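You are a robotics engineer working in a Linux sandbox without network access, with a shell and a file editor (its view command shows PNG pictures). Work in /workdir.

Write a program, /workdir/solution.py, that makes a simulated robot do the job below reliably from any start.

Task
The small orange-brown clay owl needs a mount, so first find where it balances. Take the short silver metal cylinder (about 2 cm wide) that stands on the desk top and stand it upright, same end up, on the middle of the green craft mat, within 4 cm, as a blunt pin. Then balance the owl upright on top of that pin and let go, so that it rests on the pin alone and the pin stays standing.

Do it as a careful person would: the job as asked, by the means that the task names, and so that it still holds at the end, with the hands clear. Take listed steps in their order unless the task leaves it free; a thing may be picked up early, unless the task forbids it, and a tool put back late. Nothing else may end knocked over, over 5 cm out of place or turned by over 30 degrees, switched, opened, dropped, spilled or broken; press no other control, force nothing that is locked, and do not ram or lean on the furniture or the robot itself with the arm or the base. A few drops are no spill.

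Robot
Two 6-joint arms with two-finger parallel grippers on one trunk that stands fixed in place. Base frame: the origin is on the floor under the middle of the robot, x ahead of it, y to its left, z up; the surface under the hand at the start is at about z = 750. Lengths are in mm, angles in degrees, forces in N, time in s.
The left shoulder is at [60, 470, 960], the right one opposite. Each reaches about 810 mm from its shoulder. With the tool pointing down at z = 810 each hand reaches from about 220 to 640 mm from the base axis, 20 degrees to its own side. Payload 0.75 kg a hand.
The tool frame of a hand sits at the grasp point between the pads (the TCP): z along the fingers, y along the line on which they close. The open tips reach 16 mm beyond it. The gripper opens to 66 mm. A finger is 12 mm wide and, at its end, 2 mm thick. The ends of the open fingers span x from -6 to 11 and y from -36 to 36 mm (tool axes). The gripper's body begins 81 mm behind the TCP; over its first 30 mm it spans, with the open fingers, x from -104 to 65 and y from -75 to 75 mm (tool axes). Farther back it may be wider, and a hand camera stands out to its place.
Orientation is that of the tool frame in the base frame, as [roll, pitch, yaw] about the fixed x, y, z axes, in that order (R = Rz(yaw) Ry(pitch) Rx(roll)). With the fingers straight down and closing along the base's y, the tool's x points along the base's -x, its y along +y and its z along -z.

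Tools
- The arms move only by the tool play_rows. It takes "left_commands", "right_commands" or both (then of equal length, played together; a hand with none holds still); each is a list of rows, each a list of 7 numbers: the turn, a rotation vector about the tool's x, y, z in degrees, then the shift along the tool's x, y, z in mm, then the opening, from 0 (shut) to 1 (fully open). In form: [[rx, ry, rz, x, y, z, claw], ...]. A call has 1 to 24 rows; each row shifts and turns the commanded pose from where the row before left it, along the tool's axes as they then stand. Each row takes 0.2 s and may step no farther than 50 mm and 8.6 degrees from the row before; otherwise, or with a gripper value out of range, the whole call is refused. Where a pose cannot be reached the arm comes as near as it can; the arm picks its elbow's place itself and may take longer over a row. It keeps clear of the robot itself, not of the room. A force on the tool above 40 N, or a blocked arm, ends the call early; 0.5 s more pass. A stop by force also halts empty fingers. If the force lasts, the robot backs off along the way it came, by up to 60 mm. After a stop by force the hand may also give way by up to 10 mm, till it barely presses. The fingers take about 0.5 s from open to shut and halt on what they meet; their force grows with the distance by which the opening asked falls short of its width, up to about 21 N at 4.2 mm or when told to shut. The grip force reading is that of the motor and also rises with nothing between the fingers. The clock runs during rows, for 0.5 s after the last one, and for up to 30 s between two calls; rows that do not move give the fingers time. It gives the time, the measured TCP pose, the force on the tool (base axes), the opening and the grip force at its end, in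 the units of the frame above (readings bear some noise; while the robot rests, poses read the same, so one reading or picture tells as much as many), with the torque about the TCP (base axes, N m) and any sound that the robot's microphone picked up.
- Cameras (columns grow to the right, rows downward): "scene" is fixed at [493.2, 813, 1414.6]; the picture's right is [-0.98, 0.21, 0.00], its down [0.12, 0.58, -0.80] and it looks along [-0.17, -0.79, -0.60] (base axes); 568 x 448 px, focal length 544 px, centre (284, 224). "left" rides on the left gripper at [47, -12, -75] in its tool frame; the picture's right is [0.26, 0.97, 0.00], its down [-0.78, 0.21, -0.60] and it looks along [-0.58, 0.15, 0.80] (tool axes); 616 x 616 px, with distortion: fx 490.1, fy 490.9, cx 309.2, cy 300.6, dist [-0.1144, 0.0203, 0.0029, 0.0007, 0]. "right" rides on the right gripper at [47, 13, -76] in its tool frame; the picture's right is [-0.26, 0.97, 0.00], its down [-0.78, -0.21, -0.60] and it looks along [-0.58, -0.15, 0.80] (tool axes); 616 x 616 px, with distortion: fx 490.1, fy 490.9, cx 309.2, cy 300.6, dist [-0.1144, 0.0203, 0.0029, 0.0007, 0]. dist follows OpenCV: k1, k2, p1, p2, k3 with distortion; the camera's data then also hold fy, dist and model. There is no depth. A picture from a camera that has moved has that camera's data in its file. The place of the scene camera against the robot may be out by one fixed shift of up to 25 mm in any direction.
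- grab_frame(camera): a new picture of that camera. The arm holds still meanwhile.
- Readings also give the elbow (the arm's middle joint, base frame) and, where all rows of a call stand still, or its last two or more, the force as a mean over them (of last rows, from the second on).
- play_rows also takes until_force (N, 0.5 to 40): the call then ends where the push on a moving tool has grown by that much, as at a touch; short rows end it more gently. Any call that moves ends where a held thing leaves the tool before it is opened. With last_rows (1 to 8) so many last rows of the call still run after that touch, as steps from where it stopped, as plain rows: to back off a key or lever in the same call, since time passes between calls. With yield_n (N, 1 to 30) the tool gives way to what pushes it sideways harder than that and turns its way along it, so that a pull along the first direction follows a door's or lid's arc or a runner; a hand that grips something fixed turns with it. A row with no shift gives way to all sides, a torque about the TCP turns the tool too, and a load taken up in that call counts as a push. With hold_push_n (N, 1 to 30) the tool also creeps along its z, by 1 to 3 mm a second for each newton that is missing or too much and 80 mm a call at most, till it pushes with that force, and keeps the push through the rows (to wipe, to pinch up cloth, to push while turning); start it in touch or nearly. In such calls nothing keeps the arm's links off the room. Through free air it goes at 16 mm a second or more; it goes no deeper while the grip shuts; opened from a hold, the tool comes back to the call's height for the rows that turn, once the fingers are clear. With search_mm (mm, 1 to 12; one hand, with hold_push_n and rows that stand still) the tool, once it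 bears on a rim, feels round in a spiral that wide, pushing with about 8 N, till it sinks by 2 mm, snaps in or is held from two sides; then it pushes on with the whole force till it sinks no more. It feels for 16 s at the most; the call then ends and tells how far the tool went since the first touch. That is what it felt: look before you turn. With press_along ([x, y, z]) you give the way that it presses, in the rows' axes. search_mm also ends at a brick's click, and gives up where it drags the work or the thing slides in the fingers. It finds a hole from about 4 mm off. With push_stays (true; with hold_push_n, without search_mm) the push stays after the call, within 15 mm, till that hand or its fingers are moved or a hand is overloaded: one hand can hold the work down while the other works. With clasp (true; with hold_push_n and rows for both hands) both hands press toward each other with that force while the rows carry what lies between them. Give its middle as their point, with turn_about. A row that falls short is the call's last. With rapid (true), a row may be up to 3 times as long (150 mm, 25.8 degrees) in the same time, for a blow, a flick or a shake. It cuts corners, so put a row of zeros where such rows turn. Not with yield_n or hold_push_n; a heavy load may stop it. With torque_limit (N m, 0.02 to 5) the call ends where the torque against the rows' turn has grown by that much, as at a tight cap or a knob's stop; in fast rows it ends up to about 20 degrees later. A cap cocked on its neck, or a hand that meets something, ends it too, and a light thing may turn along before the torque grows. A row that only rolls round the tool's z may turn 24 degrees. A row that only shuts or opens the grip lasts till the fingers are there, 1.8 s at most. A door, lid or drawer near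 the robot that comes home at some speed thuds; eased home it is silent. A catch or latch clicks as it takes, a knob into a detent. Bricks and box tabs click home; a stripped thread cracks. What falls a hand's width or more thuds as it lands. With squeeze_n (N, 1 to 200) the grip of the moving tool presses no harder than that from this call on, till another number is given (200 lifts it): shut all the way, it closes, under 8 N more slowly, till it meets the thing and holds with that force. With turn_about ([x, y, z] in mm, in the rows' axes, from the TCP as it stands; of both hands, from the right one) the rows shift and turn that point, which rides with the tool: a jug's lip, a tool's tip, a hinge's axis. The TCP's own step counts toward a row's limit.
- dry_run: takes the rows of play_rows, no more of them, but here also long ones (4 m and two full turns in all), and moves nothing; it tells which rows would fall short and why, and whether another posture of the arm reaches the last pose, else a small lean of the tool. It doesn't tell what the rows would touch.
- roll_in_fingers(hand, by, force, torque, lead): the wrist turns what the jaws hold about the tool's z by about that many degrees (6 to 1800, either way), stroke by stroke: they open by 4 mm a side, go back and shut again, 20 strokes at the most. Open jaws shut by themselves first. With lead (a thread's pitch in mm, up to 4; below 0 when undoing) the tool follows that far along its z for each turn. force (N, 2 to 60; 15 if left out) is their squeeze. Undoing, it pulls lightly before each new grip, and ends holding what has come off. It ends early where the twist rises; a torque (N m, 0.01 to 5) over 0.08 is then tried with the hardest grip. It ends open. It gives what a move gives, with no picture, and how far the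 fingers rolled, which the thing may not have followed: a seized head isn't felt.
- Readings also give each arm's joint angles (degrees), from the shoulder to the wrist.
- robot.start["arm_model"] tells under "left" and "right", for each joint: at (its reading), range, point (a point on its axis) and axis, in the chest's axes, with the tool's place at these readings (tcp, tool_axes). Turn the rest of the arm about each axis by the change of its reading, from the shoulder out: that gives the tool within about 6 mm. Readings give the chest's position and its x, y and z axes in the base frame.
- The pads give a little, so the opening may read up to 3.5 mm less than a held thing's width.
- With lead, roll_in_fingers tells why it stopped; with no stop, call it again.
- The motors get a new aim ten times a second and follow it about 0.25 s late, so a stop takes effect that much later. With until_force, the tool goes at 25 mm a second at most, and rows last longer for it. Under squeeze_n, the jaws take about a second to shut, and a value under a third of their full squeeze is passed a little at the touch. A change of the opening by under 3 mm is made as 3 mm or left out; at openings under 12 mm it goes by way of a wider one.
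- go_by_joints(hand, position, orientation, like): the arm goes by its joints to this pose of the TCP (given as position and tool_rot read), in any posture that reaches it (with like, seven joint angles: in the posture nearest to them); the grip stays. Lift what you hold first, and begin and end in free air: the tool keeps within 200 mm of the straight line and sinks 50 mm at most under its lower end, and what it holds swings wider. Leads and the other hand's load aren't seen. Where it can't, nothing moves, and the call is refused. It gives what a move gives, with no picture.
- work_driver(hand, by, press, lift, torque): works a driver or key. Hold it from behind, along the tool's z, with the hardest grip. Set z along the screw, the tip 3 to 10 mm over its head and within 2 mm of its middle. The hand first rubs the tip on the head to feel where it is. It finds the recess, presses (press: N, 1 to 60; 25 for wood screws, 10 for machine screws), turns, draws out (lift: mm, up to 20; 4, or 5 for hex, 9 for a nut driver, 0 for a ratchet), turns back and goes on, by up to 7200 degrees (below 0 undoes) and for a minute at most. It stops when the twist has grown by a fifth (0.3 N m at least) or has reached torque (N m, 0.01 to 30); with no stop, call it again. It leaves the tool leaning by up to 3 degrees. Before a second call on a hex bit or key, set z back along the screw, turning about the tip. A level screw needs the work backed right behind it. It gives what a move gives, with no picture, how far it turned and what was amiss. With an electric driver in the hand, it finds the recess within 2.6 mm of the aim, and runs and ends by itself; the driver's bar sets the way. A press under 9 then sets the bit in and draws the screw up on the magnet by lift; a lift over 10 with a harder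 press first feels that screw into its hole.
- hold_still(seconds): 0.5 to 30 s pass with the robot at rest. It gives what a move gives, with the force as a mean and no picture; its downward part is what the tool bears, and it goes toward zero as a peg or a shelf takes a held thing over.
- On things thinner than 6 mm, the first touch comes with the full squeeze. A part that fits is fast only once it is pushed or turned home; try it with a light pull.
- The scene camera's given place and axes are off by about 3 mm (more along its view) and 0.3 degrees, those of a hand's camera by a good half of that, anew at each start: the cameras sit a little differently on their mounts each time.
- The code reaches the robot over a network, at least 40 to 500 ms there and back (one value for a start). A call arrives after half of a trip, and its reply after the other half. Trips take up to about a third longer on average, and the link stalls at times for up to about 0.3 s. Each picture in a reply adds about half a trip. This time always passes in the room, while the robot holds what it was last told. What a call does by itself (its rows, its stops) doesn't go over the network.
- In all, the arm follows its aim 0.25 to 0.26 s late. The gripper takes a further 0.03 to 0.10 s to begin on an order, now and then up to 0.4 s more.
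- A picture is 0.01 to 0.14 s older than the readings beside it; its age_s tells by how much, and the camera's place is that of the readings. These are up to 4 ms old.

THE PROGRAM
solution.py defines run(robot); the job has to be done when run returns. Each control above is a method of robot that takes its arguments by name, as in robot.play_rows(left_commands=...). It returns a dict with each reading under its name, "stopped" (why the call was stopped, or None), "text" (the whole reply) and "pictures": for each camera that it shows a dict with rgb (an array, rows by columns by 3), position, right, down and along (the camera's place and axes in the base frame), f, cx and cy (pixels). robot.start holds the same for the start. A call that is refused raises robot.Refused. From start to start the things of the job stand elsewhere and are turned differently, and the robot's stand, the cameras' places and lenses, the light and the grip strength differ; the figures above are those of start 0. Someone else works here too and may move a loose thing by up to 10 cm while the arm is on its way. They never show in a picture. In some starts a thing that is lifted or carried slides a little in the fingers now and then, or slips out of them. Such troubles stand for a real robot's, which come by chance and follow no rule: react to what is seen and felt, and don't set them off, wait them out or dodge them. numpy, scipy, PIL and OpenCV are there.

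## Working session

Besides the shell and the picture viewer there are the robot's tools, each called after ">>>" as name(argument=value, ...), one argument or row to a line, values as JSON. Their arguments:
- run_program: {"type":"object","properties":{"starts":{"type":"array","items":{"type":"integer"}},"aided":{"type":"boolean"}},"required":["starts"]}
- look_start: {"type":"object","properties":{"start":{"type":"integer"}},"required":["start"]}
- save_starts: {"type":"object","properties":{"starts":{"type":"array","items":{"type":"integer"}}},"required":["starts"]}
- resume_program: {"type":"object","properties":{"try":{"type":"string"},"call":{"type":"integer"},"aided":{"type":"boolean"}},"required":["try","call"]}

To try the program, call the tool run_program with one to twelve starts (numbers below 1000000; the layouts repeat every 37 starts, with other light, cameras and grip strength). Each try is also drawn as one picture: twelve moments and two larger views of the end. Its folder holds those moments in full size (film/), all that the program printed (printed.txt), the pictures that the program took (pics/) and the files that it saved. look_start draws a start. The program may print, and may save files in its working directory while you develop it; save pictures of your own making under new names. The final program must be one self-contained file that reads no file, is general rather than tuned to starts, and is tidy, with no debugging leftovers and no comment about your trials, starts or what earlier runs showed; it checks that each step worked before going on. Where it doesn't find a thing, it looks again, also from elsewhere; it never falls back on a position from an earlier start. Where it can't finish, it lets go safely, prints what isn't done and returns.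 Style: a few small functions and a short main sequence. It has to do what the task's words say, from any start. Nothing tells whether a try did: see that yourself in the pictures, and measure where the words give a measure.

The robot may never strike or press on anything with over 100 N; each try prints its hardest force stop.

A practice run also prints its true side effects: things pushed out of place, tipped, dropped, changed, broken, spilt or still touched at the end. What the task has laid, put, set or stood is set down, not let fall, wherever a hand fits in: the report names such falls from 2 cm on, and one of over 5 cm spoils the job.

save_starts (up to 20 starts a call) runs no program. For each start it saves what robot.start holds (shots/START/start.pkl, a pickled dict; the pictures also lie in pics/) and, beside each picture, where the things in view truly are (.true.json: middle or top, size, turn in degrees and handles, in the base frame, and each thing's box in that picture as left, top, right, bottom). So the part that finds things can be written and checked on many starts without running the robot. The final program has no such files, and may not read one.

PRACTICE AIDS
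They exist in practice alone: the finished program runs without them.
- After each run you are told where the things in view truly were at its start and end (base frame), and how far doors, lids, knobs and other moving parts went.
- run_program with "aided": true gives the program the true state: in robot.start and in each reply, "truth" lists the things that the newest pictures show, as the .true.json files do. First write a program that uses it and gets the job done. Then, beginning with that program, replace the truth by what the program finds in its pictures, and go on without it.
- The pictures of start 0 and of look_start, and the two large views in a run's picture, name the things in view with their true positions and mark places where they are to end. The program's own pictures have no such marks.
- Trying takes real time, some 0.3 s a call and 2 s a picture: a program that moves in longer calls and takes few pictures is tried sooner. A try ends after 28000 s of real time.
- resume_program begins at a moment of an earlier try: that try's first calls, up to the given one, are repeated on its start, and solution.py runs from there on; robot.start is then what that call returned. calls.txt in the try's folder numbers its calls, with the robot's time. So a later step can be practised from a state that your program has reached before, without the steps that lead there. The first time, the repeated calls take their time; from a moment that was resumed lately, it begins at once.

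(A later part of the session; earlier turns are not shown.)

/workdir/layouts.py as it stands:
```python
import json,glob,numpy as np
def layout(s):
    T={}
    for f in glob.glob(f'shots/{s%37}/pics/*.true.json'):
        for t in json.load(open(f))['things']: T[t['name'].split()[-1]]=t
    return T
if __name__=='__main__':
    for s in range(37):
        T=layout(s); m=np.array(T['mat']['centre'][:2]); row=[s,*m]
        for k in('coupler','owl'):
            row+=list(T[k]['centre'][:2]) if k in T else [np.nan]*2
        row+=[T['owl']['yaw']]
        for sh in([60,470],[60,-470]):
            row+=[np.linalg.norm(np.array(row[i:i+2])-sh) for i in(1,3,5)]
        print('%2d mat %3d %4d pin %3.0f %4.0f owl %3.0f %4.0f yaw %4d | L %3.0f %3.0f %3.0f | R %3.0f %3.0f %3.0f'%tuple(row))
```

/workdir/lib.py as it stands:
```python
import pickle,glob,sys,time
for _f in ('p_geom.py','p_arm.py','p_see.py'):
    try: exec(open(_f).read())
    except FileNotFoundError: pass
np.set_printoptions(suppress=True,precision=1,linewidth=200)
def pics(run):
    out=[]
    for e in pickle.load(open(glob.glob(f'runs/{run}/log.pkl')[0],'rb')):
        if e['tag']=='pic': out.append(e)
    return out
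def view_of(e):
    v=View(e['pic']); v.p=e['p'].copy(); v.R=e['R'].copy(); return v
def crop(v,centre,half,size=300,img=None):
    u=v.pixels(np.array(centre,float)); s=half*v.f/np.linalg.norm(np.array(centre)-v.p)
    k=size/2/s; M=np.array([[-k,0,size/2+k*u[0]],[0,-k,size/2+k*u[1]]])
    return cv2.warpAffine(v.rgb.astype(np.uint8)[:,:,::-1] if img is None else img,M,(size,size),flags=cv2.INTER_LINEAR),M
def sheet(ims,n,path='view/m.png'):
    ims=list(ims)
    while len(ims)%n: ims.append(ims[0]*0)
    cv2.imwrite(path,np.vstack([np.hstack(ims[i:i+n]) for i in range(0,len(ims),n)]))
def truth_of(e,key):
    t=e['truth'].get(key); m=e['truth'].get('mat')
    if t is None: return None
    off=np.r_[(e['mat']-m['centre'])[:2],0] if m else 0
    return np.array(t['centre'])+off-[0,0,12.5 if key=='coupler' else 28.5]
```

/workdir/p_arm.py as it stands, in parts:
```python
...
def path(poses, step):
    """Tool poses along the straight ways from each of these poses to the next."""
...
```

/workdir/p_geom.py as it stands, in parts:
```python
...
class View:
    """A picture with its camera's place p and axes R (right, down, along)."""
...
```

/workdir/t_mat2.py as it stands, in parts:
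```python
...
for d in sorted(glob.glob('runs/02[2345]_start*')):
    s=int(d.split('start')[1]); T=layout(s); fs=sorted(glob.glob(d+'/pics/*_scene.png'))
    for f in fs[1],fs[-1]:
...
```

>>> run_program(
  starts=[1000,1001,1002,1003,1004,1005,1006,1007,1008,1009,1010,1011],
)

```text
start 1000: the program ran to its end; ended at 173 s after 174 calls; force stops 0; side effects: none; picture: runs/040_start1000/film.png
truly, at the start (base frame, mm): shaft coupler middle [308.0, 151.0, 762.0], turned -31.0 degrees; green craft mat middle [595.0, -28.0, 751.0], turned -90.0 degrees; clay owl middle [327.0, -147.0, 778.0], turned -112.0 degrees; motor mount middle [449.0, 290.0, 758.0], turned -90.0 degrees; computer mouse middle [415.0, -378.0, 765.0], turned -96.0 degrees; filament tube middle [606.0, -444.0, 1097.0]; laptop lid middle [440.0, 570.0, 774.0], turned to -0.0 degrees (shut 0.0, open 115.0); laptop middle [440.0, 570.0, 758.0], turned -90.0 degrees
truly, at the end (base frame, mm): shaft coupler middle [588.0, -24.0, 764.0], turned -92.0 degrees; green craft mat middle [595.0, -28.0, 751.0], turned -90.0 degrees; clay owl middle [589.0, -25.0, 805.0], turned 160.0 degrees; computer mouse middle [415.0, -378.0, 765.0], turned -96.0 degrees; filament tube middle [606.0, -444.0, 1097.0]; motor mount middle [449.0, 290.0, 758.0], turned -90.0 degrees; laptop lid middle [440.0, 570.0, 774.0], turned to -0.0 degrees (shut 0.0, open 115.0); short black lead middle [339.0, -636.0, 752.0]
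truly, parts that move: laptop lid turns from 0 (shut) to 115 (open) degrees: -0 at the start, -0 to -0 on the way, -0 at the end; desk printer print head slides from 0 (shut) to 140 (open) mm: 0 at the start, 0 to 0 on the way, 0 at the end; desk printer gantry slides from 0 (shut) to 240 (open) mm: -0 at the start, -0 to -0 on the way, -0 at the end; desk printer bed slides from 0 (shut) to 110 (open) mm: 0 at the start, 0 to 0 on the way, 0 at the end; green organiser box left clip turns from 0 (shut) to 80 (open) degrees: 0 at the start, 0 to 0 on the way, 0 at the end; green organiser box right clip turns from 0 (shut) to 80 (open) degrees: 0 at the start, 0 to 0 on the way, 0 at the end; green organiser box lid turns from 0 (shut) to 110 (open) degrees: -0 at the start, -0 to -0 on the way, -0 at the end
Trouble: the cylinder is not where it was
Done: the owl rests on the cylinder in the middle of the mat.

start 1001: the program ran to its end; ended at 172 s after 173 calls; force stops 0; side effects: none; picture: runs/040_start1001/film.png
truly, at the start (base frame, mm): shaft coupler middle [265.0, 97.0, 762.0], turned -63.0 degrees; green craft mat middle [545.0, 22.0, 751.0], turned -90.0 degrees; clay owl middle [250.0, -233.0, 778.0], turned -133.0 degrees; filament tube middle [556.0, -394.0, 1097.0]; computer mouse middle [365.0, -328.0, 765.0], turned -96.0 degrees; motor mount middle [399.0, 340.0, 758.0], turned -90.0 degrees; feeder tube middle [705.0, -335.0, 1129.0]; desk printer gantry middle [591.0, -554.0, 896.0], slid to -0.0 (shut 0.0, open 240.0)
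truly, at the end (base frame, mm): shaft coupler middle [537.0, 22.0, 764.0], turned 17.0 degrees; green craft mat middle [545.0, 22.0, 751.0], turned -90.0 degrees; clay owl middle [537.0, 23.0, 805.0], turned 142.0 degrees; filament tube middle [556.0, -394.0, 1097.0]; computer mouse middle [365.0, -328.0, 765.0], turned -96.0 degrees; motor mount middle [399.0, 340.0, 758.0], turned -90.0 degrees; short black lead middle [289.0, -586.0, 752.0]; desk printer gantry middle [591.0, -554.0, 896.0], slid to -0.0 (shut 0.0, open 240.0); black build plate middle [530.0, -599.0, 854.0], turned -90.0 degrees; desk printer bed middle [538.0, -597.0, 846.0], slid to 0.0 (shut 0.0, open 110.0)
truly, parts that move: desk printer gantry slides from 0 (shut) to 240 (open) mm: -0 at the start, -0 to -0 on the way, -0 at the end; laptop lid turns from 0 (shut) to 115 (open) degrees: -0 at the start, -0 to -0 on the way, -0 at the end; desk printer bed slides from 0 (shut) to 110 (open) mm: 0 at the start, 0 to 0 on the way, 0 at the end; belt tension knob turns from 0 (shut) to 360 (open) degrees: 0 at the start, 0 to 0 on the way, 0 at the end; desk printer print head slides from 0 (shut) to 140 (open) mm: 0 at the start, 0 to 0 on the way, 0 at the end; green organiser box left clip turns from 0 (shut) to 80 (open) degrees: 0 at the start, 0 to 0 on the way, 0 at the end; blue spring clamp jaw turns from 0 (shut) to 38 (open) degrees: -0 at the start, -0 to -0 on the way, -0 at the end; green organiser box lid turns from 0 (shut) to 110 (open) degrees: -0 at the start, -0 to -0 on the way, -0 at the end
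Trouble: the cylinder is not where it was
Done: the owl rests on the cylinder in the middle of the mat.

start 1002: the program ran to its end; ended at 195 s after 173 calls; force stops 0; side effects: none; picture: runs/040_start1002/film.png
truly, at the start (base frame, mm): shaft coupler middle [225.0, 208.0, 762.0], turned -151.0 degrees; green craft mat middle [495.0, 22.0, 751.0], turned -90.0 degrees; clay owl middle [255.0, -159.0, 778.0], turned 148.0 degrees; motor mount middle [349.0, 340.0, 758.0], turned -90.0 degrees; computer mouse middle [315.0, -328.0, 765.0], turned -96.0 degrees
truly, at the end (base frame, mm): shaft coupler middle [485.0, 21.0, 764.0], turned -54.0 degrees; green craft mat middle [495.0, 22.0, 751.0], turned -90.0 degrees; clay owl middle [485.0, 21.0, 805.0], turned 65.0 degrees; filament tube middle [506.0, -394.0, 1097.0]; computer mouse middle [315.0, -328.0, 765.0], turned -96.0 degrees; motor mount middle [349.0, 340.0, 758.0], turned -90.0 degrees; belt tension knob middle [255.0, -587.0, 800.0], turned to 0.0 degrees (shut 0.0, open 360.0); short black lead middle [239.0, -586.0, 752.0]; desk printer gantry middle [541.0, -554.0, 896.0], slid to -0.0 (shut 0.0, open 240.0); feeder tube middle [655.0, -335.0, 1129.0]; black build plate middle [480.0, -599.0, 854.0], turned -90.0 degrees; desk printer bed middle [488.0, -596.0, 846.0], slid to 0.0 (shut 0.0, open 110.0)
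truly, parts that move: laptop lid turns from 0 (shut) to 115 (open) degrees: -0 at the start, -0 to -0 on the way, -0 at the end; belt tension knob turns from 0 (shut) to 360 (open) degrees: 0 at the start, 0 to 0 on the way, 0 at the end; desk printer gantry slides from 0 (shut) to 240 (open) mm: -0 at the start, -0 to -0 on the way, -0 at the end; desk printer bed slides from 0 (shut) to 110 (open) mm: 0 at the start, 0 to 0 on the way, 0 at the end; desk printer print head slides from 0 (shut) to 140 (open) mm: 0 at the start, 0 to 0 on the way, 0 at the end; green organiser box lid turns from 0 (shut) to 110 (open) degrees: -0 at the start, -0 to -0 on the way, -0 at the end; green organiser box left clip turns from 0 (shut) to 80 (open) degrees: 0 at the start, 0 to 0 on the way, 0 at the end; green organiser box right clip turns from 0 (shut) to 80 (open) degrees: 0 at the start, 0 to 0 on the way, 0 at the end
Trouble: the cylinder is not where it was
Done: the owl rests on the cylinder in the middle of the mat.

start 1003: the program ran to its end; ended at 181 s after 147 calls; force stops 0; side effects: none; picture: runs/040_start1003/film.png
truly, at the start (base frame, mm): shaft coupler middle [303.0, 169.0, 762.0], turned 1.0 degrees; green craft mat middle [545.0, 22.0, 751.0], turned -90.0 degrees; clay owl middle [332.0, -144.0, 778.0], turned 110.0 degrees; motor mount middle [399.0, 340.0, 758.0], turned -90.0 degrees; computer mouse middle [365.0, -328.0, 765.0], turned -96.0 degrees; filament tube middle [556.0, -394.0, 1097.0]
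truly, at the end (base frame, mm): shaft coupler middle [535.0, 22.0, 764.0], turned 94.0 degrees; green craft mat middle [545.0, 22.0, 751.0], turned -90.0 degrees; clay owl middle [536.0, 21.0, 805.0], turned 157.0 degrees; filament tube middle [556.0, -394.0, 1097.0]; computer mouse middle [365.0, -328.0, 765.0], turned -96.0 degrees; motor mount middle [399.0, 340.0, 758.0], turned -90.0 degrees; desk printer print head middle [537.0, -554.0, 924.0], slid to 0.0 (shut 0.0, open 140.0); short black lead middle [289.0, -586.0, 752.0]; desk printer gantry middle [591.0, -554.0, 896.0], slid to -0.0 (shut 0.0, open 240.0); black build plate middle [530.0, -599.0, 854.0], turned -90.0 degrees; desk printer bed middle [538.0, -596.0, 846.0], slid to 0.0 (shut 0.0, open 110.0); laptop lid middle [390.0, 620.0, 774.0], turned to -0.0 degrees (shut 0.0, open 115.0)
truly, parts that move: laptop lid turns from 0 (shut) to 115 (open) degrees: -0 at the start, -0 to -0 on the way, -0 at the end; desk printer print head slides from 0 (shut) to 140 (open) mm: 0 at the start, 0 to 0 on the way, 0 at the end; desk printer gantry slides from 0 (shut) to 240 (open) mm: -0 at the start, -0 to -0 on the way, -0 at the end; desk printer bed slides from 0 (shut) to 110 (open) mm: 0 at the start, 0 to 0 on the way, 0 at the end; belt tension knob turns from 0 (shut) to 360 (open) degrees: 0 at the start, 0 to 0 on the way, 0 at the end; green organiser box left clip turns from 0 (shut) to 80 (open) degrees: 0 at the start, 0 to 0 on the way, 0 at the end; green organiser box right clip turns from 0 (shut) to 80 (open) degrees: 0 at the start, 0 to 0 on the way, 0 at the end; green organiser box lid turns from 0 (shut) to 110 (open) degrees: -0 at the start, -0 to -0 on the way, -0 at the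 end
Done: the owl rests on the cylinder in the middle of the mat.

start 1004: the program ran to its end; ended at 166 s after 143 calls; force stops 0; side effects: none; picture: runs/040_start1004/film.png
truly, at the start (base frame, mm): shaft coupler middle [286.0, 226.0, 762.0], turned 59.0 degrees; green craft mat middle [495.0, 72.0, 751.0], turned -90.0 degrees; clay owl middle [244.0, -127.0, 778.0], turned 114.0 degrees; motor mount middle [349.0, 390.0, 758.0], turned -90.0 degrees; computer mouse middle [315.0, -278.0, 765.0], turned -96.0 degrees; usb cable middle [694.0, 424.0, 753.0]; filament tube middle [506.0, -344.0, 1097.0]; usb hub middle [550.0, 630.0, 765.0], turned -90.0 degrees; feeder tube middle [655.0, -285.0, 1129.0]; laptop lid middle [340.0, 670.0, 774.0], turned to -0.0 degrees (shut 0.0, open 115.0); laptop middle [340.0, 670.0, 758.0], turned -90.0 degrees; orange test lead middle [694.0, -210.0, 753.0]
truly, at the end (base frame, mm): shaft coupler middle [485.0, 71.0, 764.0], turned 128.0 degrees; green craft mat middle [495.0, 72.0, 751.0], turned -90.0 degrees; clay owl middle [486.0, 71.0, 805.0], turned -178.0 degrees; filament tube middle [506.0, -344.0, 1097.0]; desk printer print head middle [487.0, -504.0, 924.0], slid to 0.0 (shut 0.0, open 140.0); computer mouse middle [315.0, -278.0, 765.0], turned -96.0 degrees; motor mount middle [349.0, 390.0, 758.0], turned -90.0 degrees; short black lead middle [239.0, -536.0, 752.0]; desk printer gantry middle [541.0, -504.0, 896.0], slid to -0.0 (shut 0.0, open 240.0); black build plate middle [480.0, -549.0, 854.0], turned -90.0 degrees; desk printer bed middle [488.0, -547.0, 846.0], slid to 0.0 (shut 0.0, open 110.0); feeder tube middle [655.0, -285.0, 1129.0]
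truly, parts that move: laptop lid turns from 0 (shut) to 115 (open) degrees: -0 at the start, -0 to -0 on the way, -0 at the end; desk printer gantry slides from 0 (shut) to 240 (open) mm: -0 at the start, -0 to -0 on the way, -0 at the end; belt tension knob turns from 0 (shut) to 360 (open) degrees: 0 at the start, 0 to 0 on the way, 0 at the end; desk printer bed slides from 0 (shut) to 110 (open) mm: 0 at the start, 0 to 0 on the way, 0 at the end; desk printer print head slides from 0 (shut) to 140 (open) mm: 0 at the start, 0 to 0 on the way, 0 at the end; green organiser box left clip turns from 0 (shut) to 80 (open) degrees: 0 at the start, 0 to 0 on the way, 0 at the end; green organiser box right clip turns from 0 (shut) to 80 (open) degrees: 0 at the start, 0 to 0 on the way, 0 at the end; green organiser box lid turns from 0 (shut) to 110 (open) degrees: -0 at the start, -0 to -0 on the way, -0 at the end
Done: the owl rests on the cylinder in the middle of the mat.

start 1005: the program ran to its end; ended at 153 s after 146 calls; force stops 0; side effects: none; picture: runs/040_start1005/film.png
truly, at the start (base frame, mm): shaft coupler middle [315.0, 152.0, 762.0], turned 127.0 degrees; green craft mat middle [545.0, 72.0, 751.0], turned -90.0 degrees; clay owl middle [292.0, -146.0, 778.0], turned -48.0 degrees; motor mount middle [399.0, 390.0, 758.0], turned -90.0 degrees; computer mouse middle [365.0, -278.0, 765.0], turned -96.0 degrees; filament tube middle [556.0, -344.0, 1097.0]; feeder tube middle [705.0, -285.0, 1129.0]; usb cable middle [744.0, 424.0, 753.0]
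truly, at the end (base frame, mm): shaft coupler middle [539.0, 68.0, 764.0], turned -153.0 degrees; green craft mat middle [545.0, 72.0, 751.0], turned -90.0 degrees; clay owl middle [539.0, 68.0, 805.0], turned -8.0 degrees; filament tube middle [556.0, -344.0, 1097.0]; computer mouse middle [365.0, -278.0, 765.0], turned -96.0 degrees; belt tension knob middle [305.0, -537.0, 800.0], turned to 0.0 degrees (shut 0.0, open 360.0); motor mount middle [399.0, 390.0, 758.0], turned -90.0 degrees; desk printer print head middle [537.0, -504.0, 924.0], slid to 0.0 (shut 0.0, open 140.0); short black lead middle [289.0, -536.0, 752.0]; desk printer gantry middle [591.0, -504.0, 896.0], slid to -0.0 (shut 0.0, open 240.0); black build plate middle [530.0, -549.0, 854.0], turned -90.0 degrees; desk printer bed middle [538.0, -546.0, 846.0], slid to 0.0 (shut 0.0, open 110.0)
truly, parts that move: desk printer gantry slides from 0 (shut) to 240 (open) mm: -0 at the start, -0 to -0 on the way, -0 at the end; desk printer bed slides from 0 (shut) to 110 (open) mm: 0 at the start, 0 to 0 on the way, 0 at the end; laptop lid turns from 0 (shut) to 115 (open) degrees: -0 at the start, -0 to -0 on the way, -0 at the end; belt tension knob turns from 0 (shut) to 360 (open) degrees: 0 at the start, 0 to 0 on the way, 0 at the end; desk printer print head slides from 0 (shut) to 140 (open) mm: 0 at the start, 0 to 0 on the way, 0 at the end; green organiser box left clip turns from 0 (shut) to 80 (open) degrees: 0 at the start, 0 to 0 on the way, 0 at the end; green organiser box lid turns from 0 (shut) to 110 (open) degrees: -0 at the start, -0 to -0 on the way, -0 at the end; green organiser box right clip turns from 0 (shut) to 80 (open) degrees: 0 at the start, 0 to 0 on the way,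 0 at the end
Done: the owl rests on the cylinder in the middle of the mat.

start 1006: the program ran to its end; ended at 158 s after 145 calls; force stops 0; side effects: none; picture: runs/040_start1006/film.png
truly, at the start (base frame, mm): shaft coupler middle [339.0, 27.0, 762.0], turned -139.0 degrees; green craft mat middle [545.0, -28.0, 751.0], turned -90.0 degrees; clay owl middle [306.0, -200.0, 778.0], turned -13.0 degrees; filament tube middle [556.0, -444.0, 1097.0]; computer mouse middle [365.0, -378.0, 765.0], turned -96.0 degrees; motor mount middle [399.0, 290.0, 758.0], turned -90.0 degrees; feeder tube middle [705.0, -385.0, 1129.0]; desk printer print head middle [537.0, -604.0, 924.0], slid to 0.0 (shut 0.0, open 140.0)
truly, at the end (base frame, mm): shaft coupler middle [538.0, -28.0, 764.0], turned 163.0 degrees; green craft mat middle [545.0, -28.0, 751.0], turned -90.0 degrees; clay owl middle [538.0, -27.0, 805.0], turned -111.0 degrees; filament tube middle [556.0, -444.0, 1097.0]; computer mouse middle [365.0, -378.0, 765.0], turned -96.0 degrees; motor mount middle [399.0, 290.0, 758.0], turned -90.0 degrees; belt tension knob middle [305.0, -637.0, 800.0], turned to 0.0 degrees (shut 0.0, open 360.0); desk printer print head middle [537.0, -604.0, 924.0], slid to 0.0 (shut 0.0, open 140.0); short black lead middle [289.0, -636.0, 752.0]
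truly, parts that move: desk printer print head slides from 0 (shut) to 140 (open) mm: 0 at the start, 0 to 0 on the way, 0 at the end; laptop lid turns from 0 (shut) to 115 (open) degrees: -0 at the start, -0 to -0 on the way, -0 at the end; belt tension knob turns from 0 (shut) to 360 (open) degrees: 0 at the start, 0 to 0 on the way, 0 at the end; desk printer gantry slides from 0 (shut) to 240 (open) mm: -0 at the start, -0 to -0 on the way, -0 at the end; desk printer bed slides from 0 (shut) to 110 (open) mm: 0 at the start, 0 to 0 on the way, 0 at the end; green organiser box left clip turns from 0 (shut) to 80 (open) degrees: 0 at the start, 0 to 0 on the way, 0 at the end; green organiser box lid turns from 0 (shut) to 110 (open) degrees: -0 at the start, -0 to -0 on the way, -0 at the end; grey spring clamp jaw turns from 0 (shut) to 38 (open) degrees: -0 at the start, -0 to -0 on the way, -0 at the end
Done: the owl rests on the cylinder in the middle of the mat.

start 1007: the program ran to its end; ended at 141 s after 138 calls; force stops 0; side effects: none; picture: runs/040_start1007/film.png
truly, at the start (base frame, mm): shaft coupler middle [376.0, 156.0, 762.0], turned 13.0 degrees; green craft mat middle [595.0, 22.0, 751.0], turned -90.0 degrees; clay owl middle [340.0, -165.0, 778.0], turned 131.0 degrees; motor mount middle [449.0, 340.0, 758.0], turned -90.0 degrees; computer mouse middle [415.0, -328.0, 765.0], turned -96.0 degrees; filament tube middle [606.0, -394.0, 1097.0]
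truly, at the end (base frame, mm): shaft coupler middle [588.0, 21.0, 764.0], turned 70.0 degrees; green craft mat middle [595.0, 22.0, 751.0], turned -90.0 degrees; clay owl middle [589.0, 20.0, 805.0], turned 150.0 degrees; computer mouse middle [415.0, -328.0, 765.0], turned -96.0 degrees; filament tube middle [606.0, -394.0, 1097.0]; motor mount middle [449.0, 340.0, 758.0], turned -90.0 degrees; short black lead middle [339.0, -586.0, 752.0]
truly, parts that move: desk printer print head slides from 0 (shut) to 140 (open) mm: 0 at the start, 0 to 0 on the way, 0 at the end; laptop lid turns from 0 (shut) to 115 (open) degrees: -0 at the start, -0 to -0 on the way, -0 at the end; desk printer gantry slides from 0 (shut) to 240 (open) mm: -0 at the start, -0 to -0 on the way, -0 at the end; desk printer bed slides from 0 (shut) to 110 (open) mm: 0 at the start, 0 to 0 on the way, 0 at the end; belt tension knob turns from 0 (shut) to 360 (open) degrees: 0 at the start, 0 to 0 on the way, 0 at the end; green organiser box right clip turns from 0 (shut) to 80 (open) degrees: 0 at the start, 0 to 0 on the way, 0 at the end; green organiser box left clip turns from 0 (shut) to 80 (open) degrees: 0 at the start, 0 to 0 on the way, 0 at the end; green organiser box lid turns from 0 (shut) to 110 (open) degrees: -0 at the start, -0 to -0 on the way, -0 at the end
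Done: the owl rests on the cylinder in the middle of the mat.

start 1008: the program ran to its end; ended at 182 s after 143 calls; force stops 0; side effects: none; picture: runs/040_start1008/film.png
truly, at the start (base frame, mm): shaft coupler middle [303.0, 187.0, 762.0], turned 28.0 degrees; green craft mat middle [595.0, 72.0, 751.0], turned -90.0 degrees; clay owl middle [373.0, -127.0, 778.0], turned -40.0 degrees; motor mount middle [449.0, 390.0, 758.0], turned -90.0 degrees; computer mouse middle [415.0, -278.0, 765.0], turned -96.0 degrees; filament tube middle [606.0, -344.0, 1097.0]; laptop lid middle [440.0, 670.0, 774.0], turned to -0.0 degrees (shut 0.0, open 115.0)
truly, at the end (base frame, mm): shaft coupler middle [589.0, 70.0, 764.0], turned 100.0 degrees; green craft mat middle [595.0, 72.0, 751.0], turned -90.0 degrees; clay owl middle [588.0, 69.0, 805.0], turned -7.0 degrees; filament tube middle [606.0, -344.0, 1097.0]; computer mouse middle [415.0, -278.0, 765.0], turned -96.0 degrees; belt tension knob middle [355.0, -537.0, 800.0], turned to 0.0 degrees (shut 0.0, open 360.0); motor mount middle [449.0, 390.0, 758.0], turned -90.0 degrees; short black lead middle [339.0, -536.0, 752.0]; desk printer print head middle [587.0, -504.0, 924.0], slid to 0.0 (shut 0.0, open 140.0)
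truly, parts that move: laptop lid turns from 0 (shut) to 115 (open) degrees: -0 at the start, -0 to -0 on the way, -0 at the end; belt tension knob turns from 0 (shut) to 360 (open) degrees: 0 at the start, 0 to 0 on the way, 0 at the end; desk printer print head slides from 0 (shut) to 140 (open) mm: 0 at the start, 0 to 0 on the way, 0 at the end; desk printer gantry slides from 0 (shut) to 240 (open) mm: -0 at the start, -0 to -0 on the way, -0 at the end; desk printer bed slides from 0 (shut) to 110 (open) mm: 0 at the start, 0 to 0 on the way, 0 at the end; green organiser box lid turns from 0 (shut) to 110 (open) degrees: -0 at the start, -0 to -0 on the way, -0 at the end; green organiser box left clip turns from 0 (shut) to 80 (open) degrees: 0 at the start, 0 to 0 on the way, 0 at the end; green organiser box right clip turns from 0 (shut) to 80 (open) degrees: 0 at the start, 0 to 0 on the way, 0 at the end
Done: the owl rests on the cylinder in the middle of the mat.

start 1009: the program ran to its end; ended at 201 s after 179 calls; force stops 0; side effects: none; picture: runs/040_start1009/film.png
truly, at the start (base frame, mm): shaft coupler middle [251.0, 31.0, 762.0], turned -158.0 degrees; green craft mat middle [545.0, 22.0, 751.0], turned -90.0 degrees; clay owl middle [327.0, -146.0, 778.0], turned -78.0 degrees; computer mouse middle [365.0, -328.0, 765.0], turned -96.0 degrees; filament tube middle [556.0, -394.0, 1097.0]; motor mount middle [399.0, 340.0, 758.0], turned -90.0 degrees; feeder tube middle [705.0, -335.0, 1129.0]
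truly, at the end (base frame, mm): shaft coupler middle [539.0, 18.0, 764.0], turned -71.0 degrees; green craft mat middle [545.0, 22.0, 751.0], turned -90.0 degrees; clay owl middle [540.0, 19.0, 805.0], turned -61.0 degrees; filament tube middle [556.0, -394.0, 1097.0]; computer mouse middle [365.0, -328.0, 765.0], turned -96.0 degrees; motor mount middle [399.0, 340.0, 758.0], turned -90.0 degrees; belt tension knob middle [305.0, -587.0, 800.0], turned to 0.0 degrees (shut 0.0, open 360.0); desk printer print head middle [537.0, -554.0, 924.0], slid to 0.0 (shut 0.0, open 140.0); short black lead middle [289.0, -586.0, 752.0]; print head cable middle [596.0, -597.0, 1103.0]; desk printer gantry middle [591.0, -554.0, 896.0], slid to -0.0 (shut 0.0, open 240.0); feeder tube middle [705.0, -335.0, 1129.0]
truly, parts that move: laptop lid turns from 0 (shut) to 115 (open) degrees: -0 at the start, -0 to -0 on the way, -0 at the end; belt tension knob turns from 0 (shut) to 360 (open) degrees: 0 at the start, 0 to 0 on the way, 0 at the end; desk printer print head slides from 0 (shut) to 140 (open) mm: 0 at the start, 0 to 0 on the way, 0 at the end; desk printer gantry slides from 0 (shut) to 240 (open) mm: -0 at the start, -0 to -0 on the way, -0 at the end; desk printer bed slides from 0 (shut) to 110 (open) mm: 0 at the start, 0 to 0 on the way, 0 at the end; green organiser box right clip turns from 0 (shut) to 80 (open) degrees: 0 at the start, 0 to 0 on the way, 0 at the end; green organiser box lid turns from 0 (shut) to 110 (open) degrees: -0 at the start, -0 to -0 on the way, -0 at the end; green organiser box left clip turns from 0 (shut) to 80 (open) degrees: 0 at the start, 0 to 0 on the way, 0 at the end
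Trouble: the cylinder is not where it was
Done: the owl rests on the cylinder in the middle of the mat.

start 1010: the program ran to its end; ended at 191 s after 159 calls; force stops 0; side effects: none; picture: runs/040_start1010/film.png
truly, at the start (base frame, mm): shaft coupler middle [341.0, 106.0, 762.0], turned 154.0 degrees; green craft mat middle [595.0, 22.0, 751.0], turned -90.0 degrees; clay owl middle [347.0, -149.0, 778.0], turned -68.0 degrees; motor mount middle [449.0, 340.0, 758.0], turned -90.0 degrees; computer mouse middle [415.0, -328.0, 765.0], turned -96.0 degrees; filament tube middle [606.0, -394.0, 1097.0]; laptop lid middle [440.0, 620.0, 774.0], turned to -0.0 degrees (shut 0.0, open 115.0); laptop middle [440.0, 620.0, 758.0], turned -90.0 degrees
truly, at the end (base frame, mm): shaft coupler middle [586.0, 19.0, 764.0], turned -141.0 degrees; green craft mat middle [595.0, 22.0, 751.0], turned -90.0 degrees; clay owl middle [586.0, 19.0, 805.0], turned -38.0 degrees; computer mouse middle [415.0, -328.0, 765.0], turned -96.0 degrees; filament tube middle [606.0, -394.0, 1097.0]; motor mount middle [449.0, 340.0, 758.0], turned -90.0 degrees; short black lead middle [339.0, -586.0, 752.0]; desk printer print head middle [587.0, -554.0, 924.0], slid to 0.0 (shut 0.0, open 140.0); laptop lid middle [440.0, 620.0, 774.0], turned to -0.0 degrees (shut 0.0, open 115.0)
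truly, parts that move: laptop lid turns from 0 (shut) to 115 (open) degrees: -0 at the start, -0 to -0 on the way, -0 at the end; desk printer print head slides from 0 (shut) to 140 (open) mm: 0 at the start, 0 to 0 on the way, 0 at the end; desk printer gantry slides from 0 (shut) to 240 (open) mm: -0 at the start, -0 to -0 on the way, -0 at the end; desk printer bed slides from 0 (shut) to 110 (open) mm: 0 at the start, 0 to 0 on the way, 0 at the end; belt tension knob turns from 0 (shut) to 360 (open) degrees: 0 at the start, 0 to 0 on the way, 0 at the end; green organiser box right clip turns from 0 (shut) to 80 (open) degrees: 0 at the start, 0 to 0 on the way, 0 at the end; green organiser box left clip turns from 0 (shut) to 80 (open) degrees: 0 at the start, 0 to 0 on the way, 0 at the end; green organiser box lid turns from 0 (shut) to 110 (open) degrees: -0 at the start, -0 to -0 on the way, -0 at the end
Trouble: the cylinder is not where it was
Done: the owl rests on the cylinder in the middle of the mat.

start 1011: the program ran to its end; ended at 233 s after 218 calls; force stops 0; side effects: none; picture: runs/040_start1011/film.png
truly, at the start (base frame, mm): shaft coupler middle [243.0, 86.0, 762.0], turned 119.0 degrees; green craft mat middle [545.0, 22.0, 751.0], turned -90.0 degrees; clay owl middle [278.0, -75.0, 778.0], turned 23.0 degrees; computer mouse middle [365.0, -328.0, 765.0], turned -96.0 degrees; filament tube middle [556.0, -394.0, 1097.0]; motor mount middle [399.0, 340.0, 758.0], turned -90.0 degrees; feeder tube middle [705.0, -335.0, 1129.0]
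truly, at the end (base frame, mm): shaft coupler middle [537.0, 19.0, 764.0], turned -149.0 degrees; green craft mat middle [545.0, 22.0, 751.0], turned -90.0 degrees; clay owl middle [539.0, 18.0, 805.0], turned 106.0 degrees; filament tube middle [556.0, -394.0, 1097.0]; computer mouse middle [365.0, -328.0, 765.0], turned -96.0 degrees; motor mount middle [399.0, 340.0, 758.0], turned -90.0 degrees; desk printer print head middle [537.0, -554.0, 924.0], slid to 0.0 (shut 0.0, open 140.0); short black lead middle [289.0, -586.0, 752.0]; laptop lid middle [390.0, 620.0, 774.0], turned to -0.0 degrees (shut 0.0, open 115.0); laptop middle [390.0, 620.0, 758.0], turned -90.0 degrees; desk printer gantry middle [591.0, -554.0, 896.0], slid to -0.0 (shut 0.0, open 240.0); black build plate middle [530.0, -599.0, 854.0], turned -90.0 degrees
truly, parts that move: laptop lid turns from 0 (shut) to 115 (open) degrees: -0 at the start, -0 to -0 on the way, -0 at the end; desk printer print head slides from 0 (shut) to 140 (open) mm: 0 at the start, 0 to 0 on the way, 0 at the end; desk printer gantry slides from 0 (shut) to 240 (open) mm: -0 at the start, -0 to -0 on the way, -0 at the end; desk printer bed slides from 0 (shut) to 110 (open) mm: 0 at the start, 0 to 0 on the way, 0 at the end; belt tension knob turns from 0 (shut) to 360 (open) degrees: 0 at the start, 0 to 0 on the way, 0 at the end; green organiser box right clip turns from 0 (shut) to 80 (open) degrees: 0 at the start, 0 to 0 on the way, 0 at the end; green organiser box left clip turns from 0 (shut) to 80 (open) degrees: 0 at the start, 0 to 0 on the way, 0 at the end; green organiser box lid turns from 0 (shut) to 110 (open) degrees: -0 at the start, -0 to -0 on the way, -0 at the end
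Trouble: the owl has slid in the fingers
Trouble: the owl has slid in the fingers
Done: the owl rests on the cylinder in the middle of the mat.
```

```bash
cd /workdir && cat > t_end.py <<'EOF'
from lib import *
from layouts import layout
import json,os
from PIL import Image
def load(path):
    d=json.load(open(path[:-4]+'.json')); d['rgb']=np.array(Image.open(path).convert('RGB')); return d
ims=[]
for d in sorted(glob.glob(f'runs/{sys.argv[1]}_start*')):
    s=int(d.split('start')[1]); m=np.array(layout(s)['mat']['centre'])
    v=View(load(sorted(glob.glob(d+'/pics/*_scene.png'))[-1]))
    im,_=crop(v,m+[-8,0,40],85,250); cv2.putText(im,str(s),(5,20),0,.6,(0,255,255),2); ims.append(im)
sheet(ims,6)
EOF
python3 t_end.py 040
```

```text
(no output)
```

View /workdir/view/m.png

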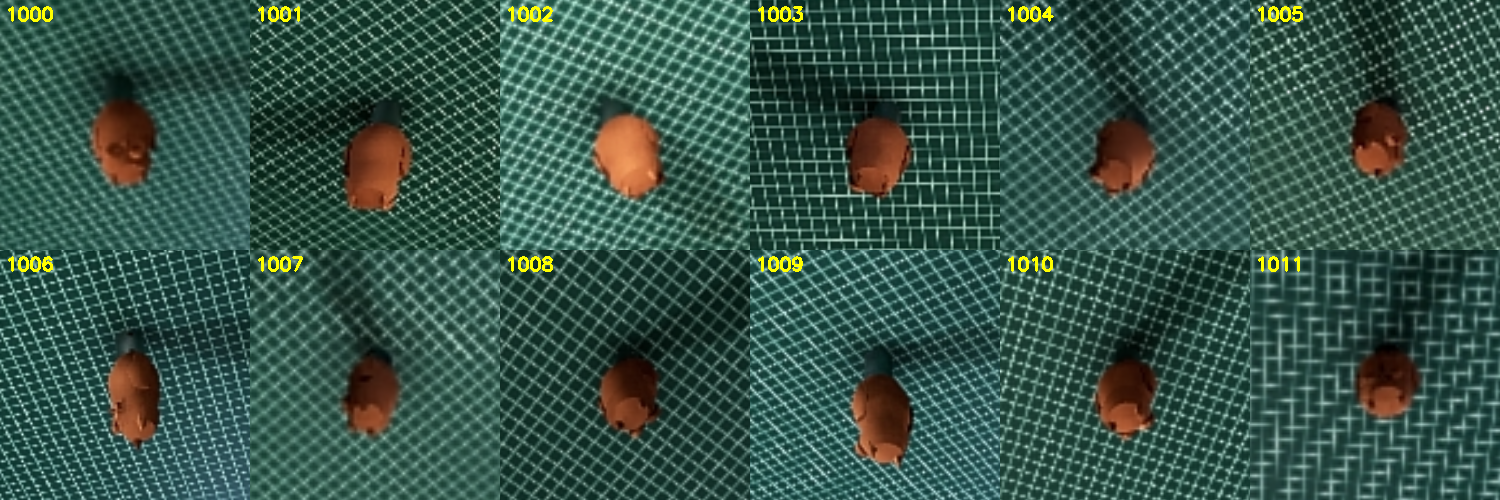

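View /workdir/runs/040_start1011/film.png

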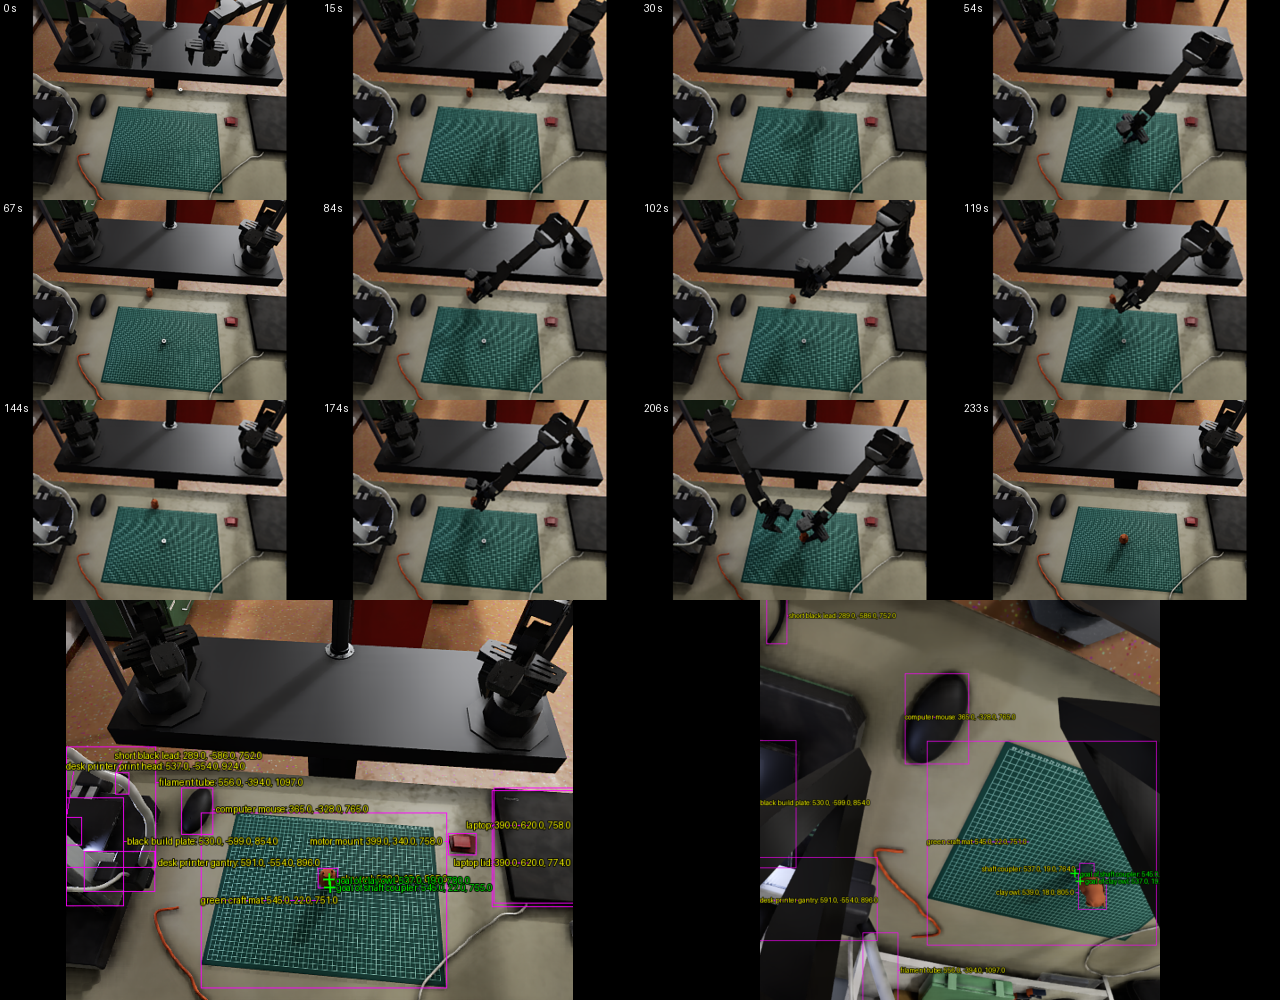

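```bash
cd /workdir && cat > t_ev.py <<'EOF'
from lib import *
from PIL import Image
import os
ims=[]
for s in sys.argv[2:]:
    d=f'runs/{sys.argv[1]}_start{s}/pics'; fs=sorted(glob.glob(d+'/*.png'))
    sc=[i for i,f in enumerate(fs) if 'scene' in f]
    part=[fs[sc[1]+1]]+fs[sc[2]-2:sc[2]]+[fs[sc[2]+1]]
    for f in part:
        im=cv2.resize(cv2.imread(f),(330,330),interpolation=cv2.INTER_AREA); cv2.putText(im,s+' '+os.path.basename(f)[:-4],(5,20),0,.6,(0,255,255),2); ims.append(im)
sheet(ims,4)
EOF
python3 t_ev.py 040 1000 1001 1002 1009 1010
```

```text
(no output)
```

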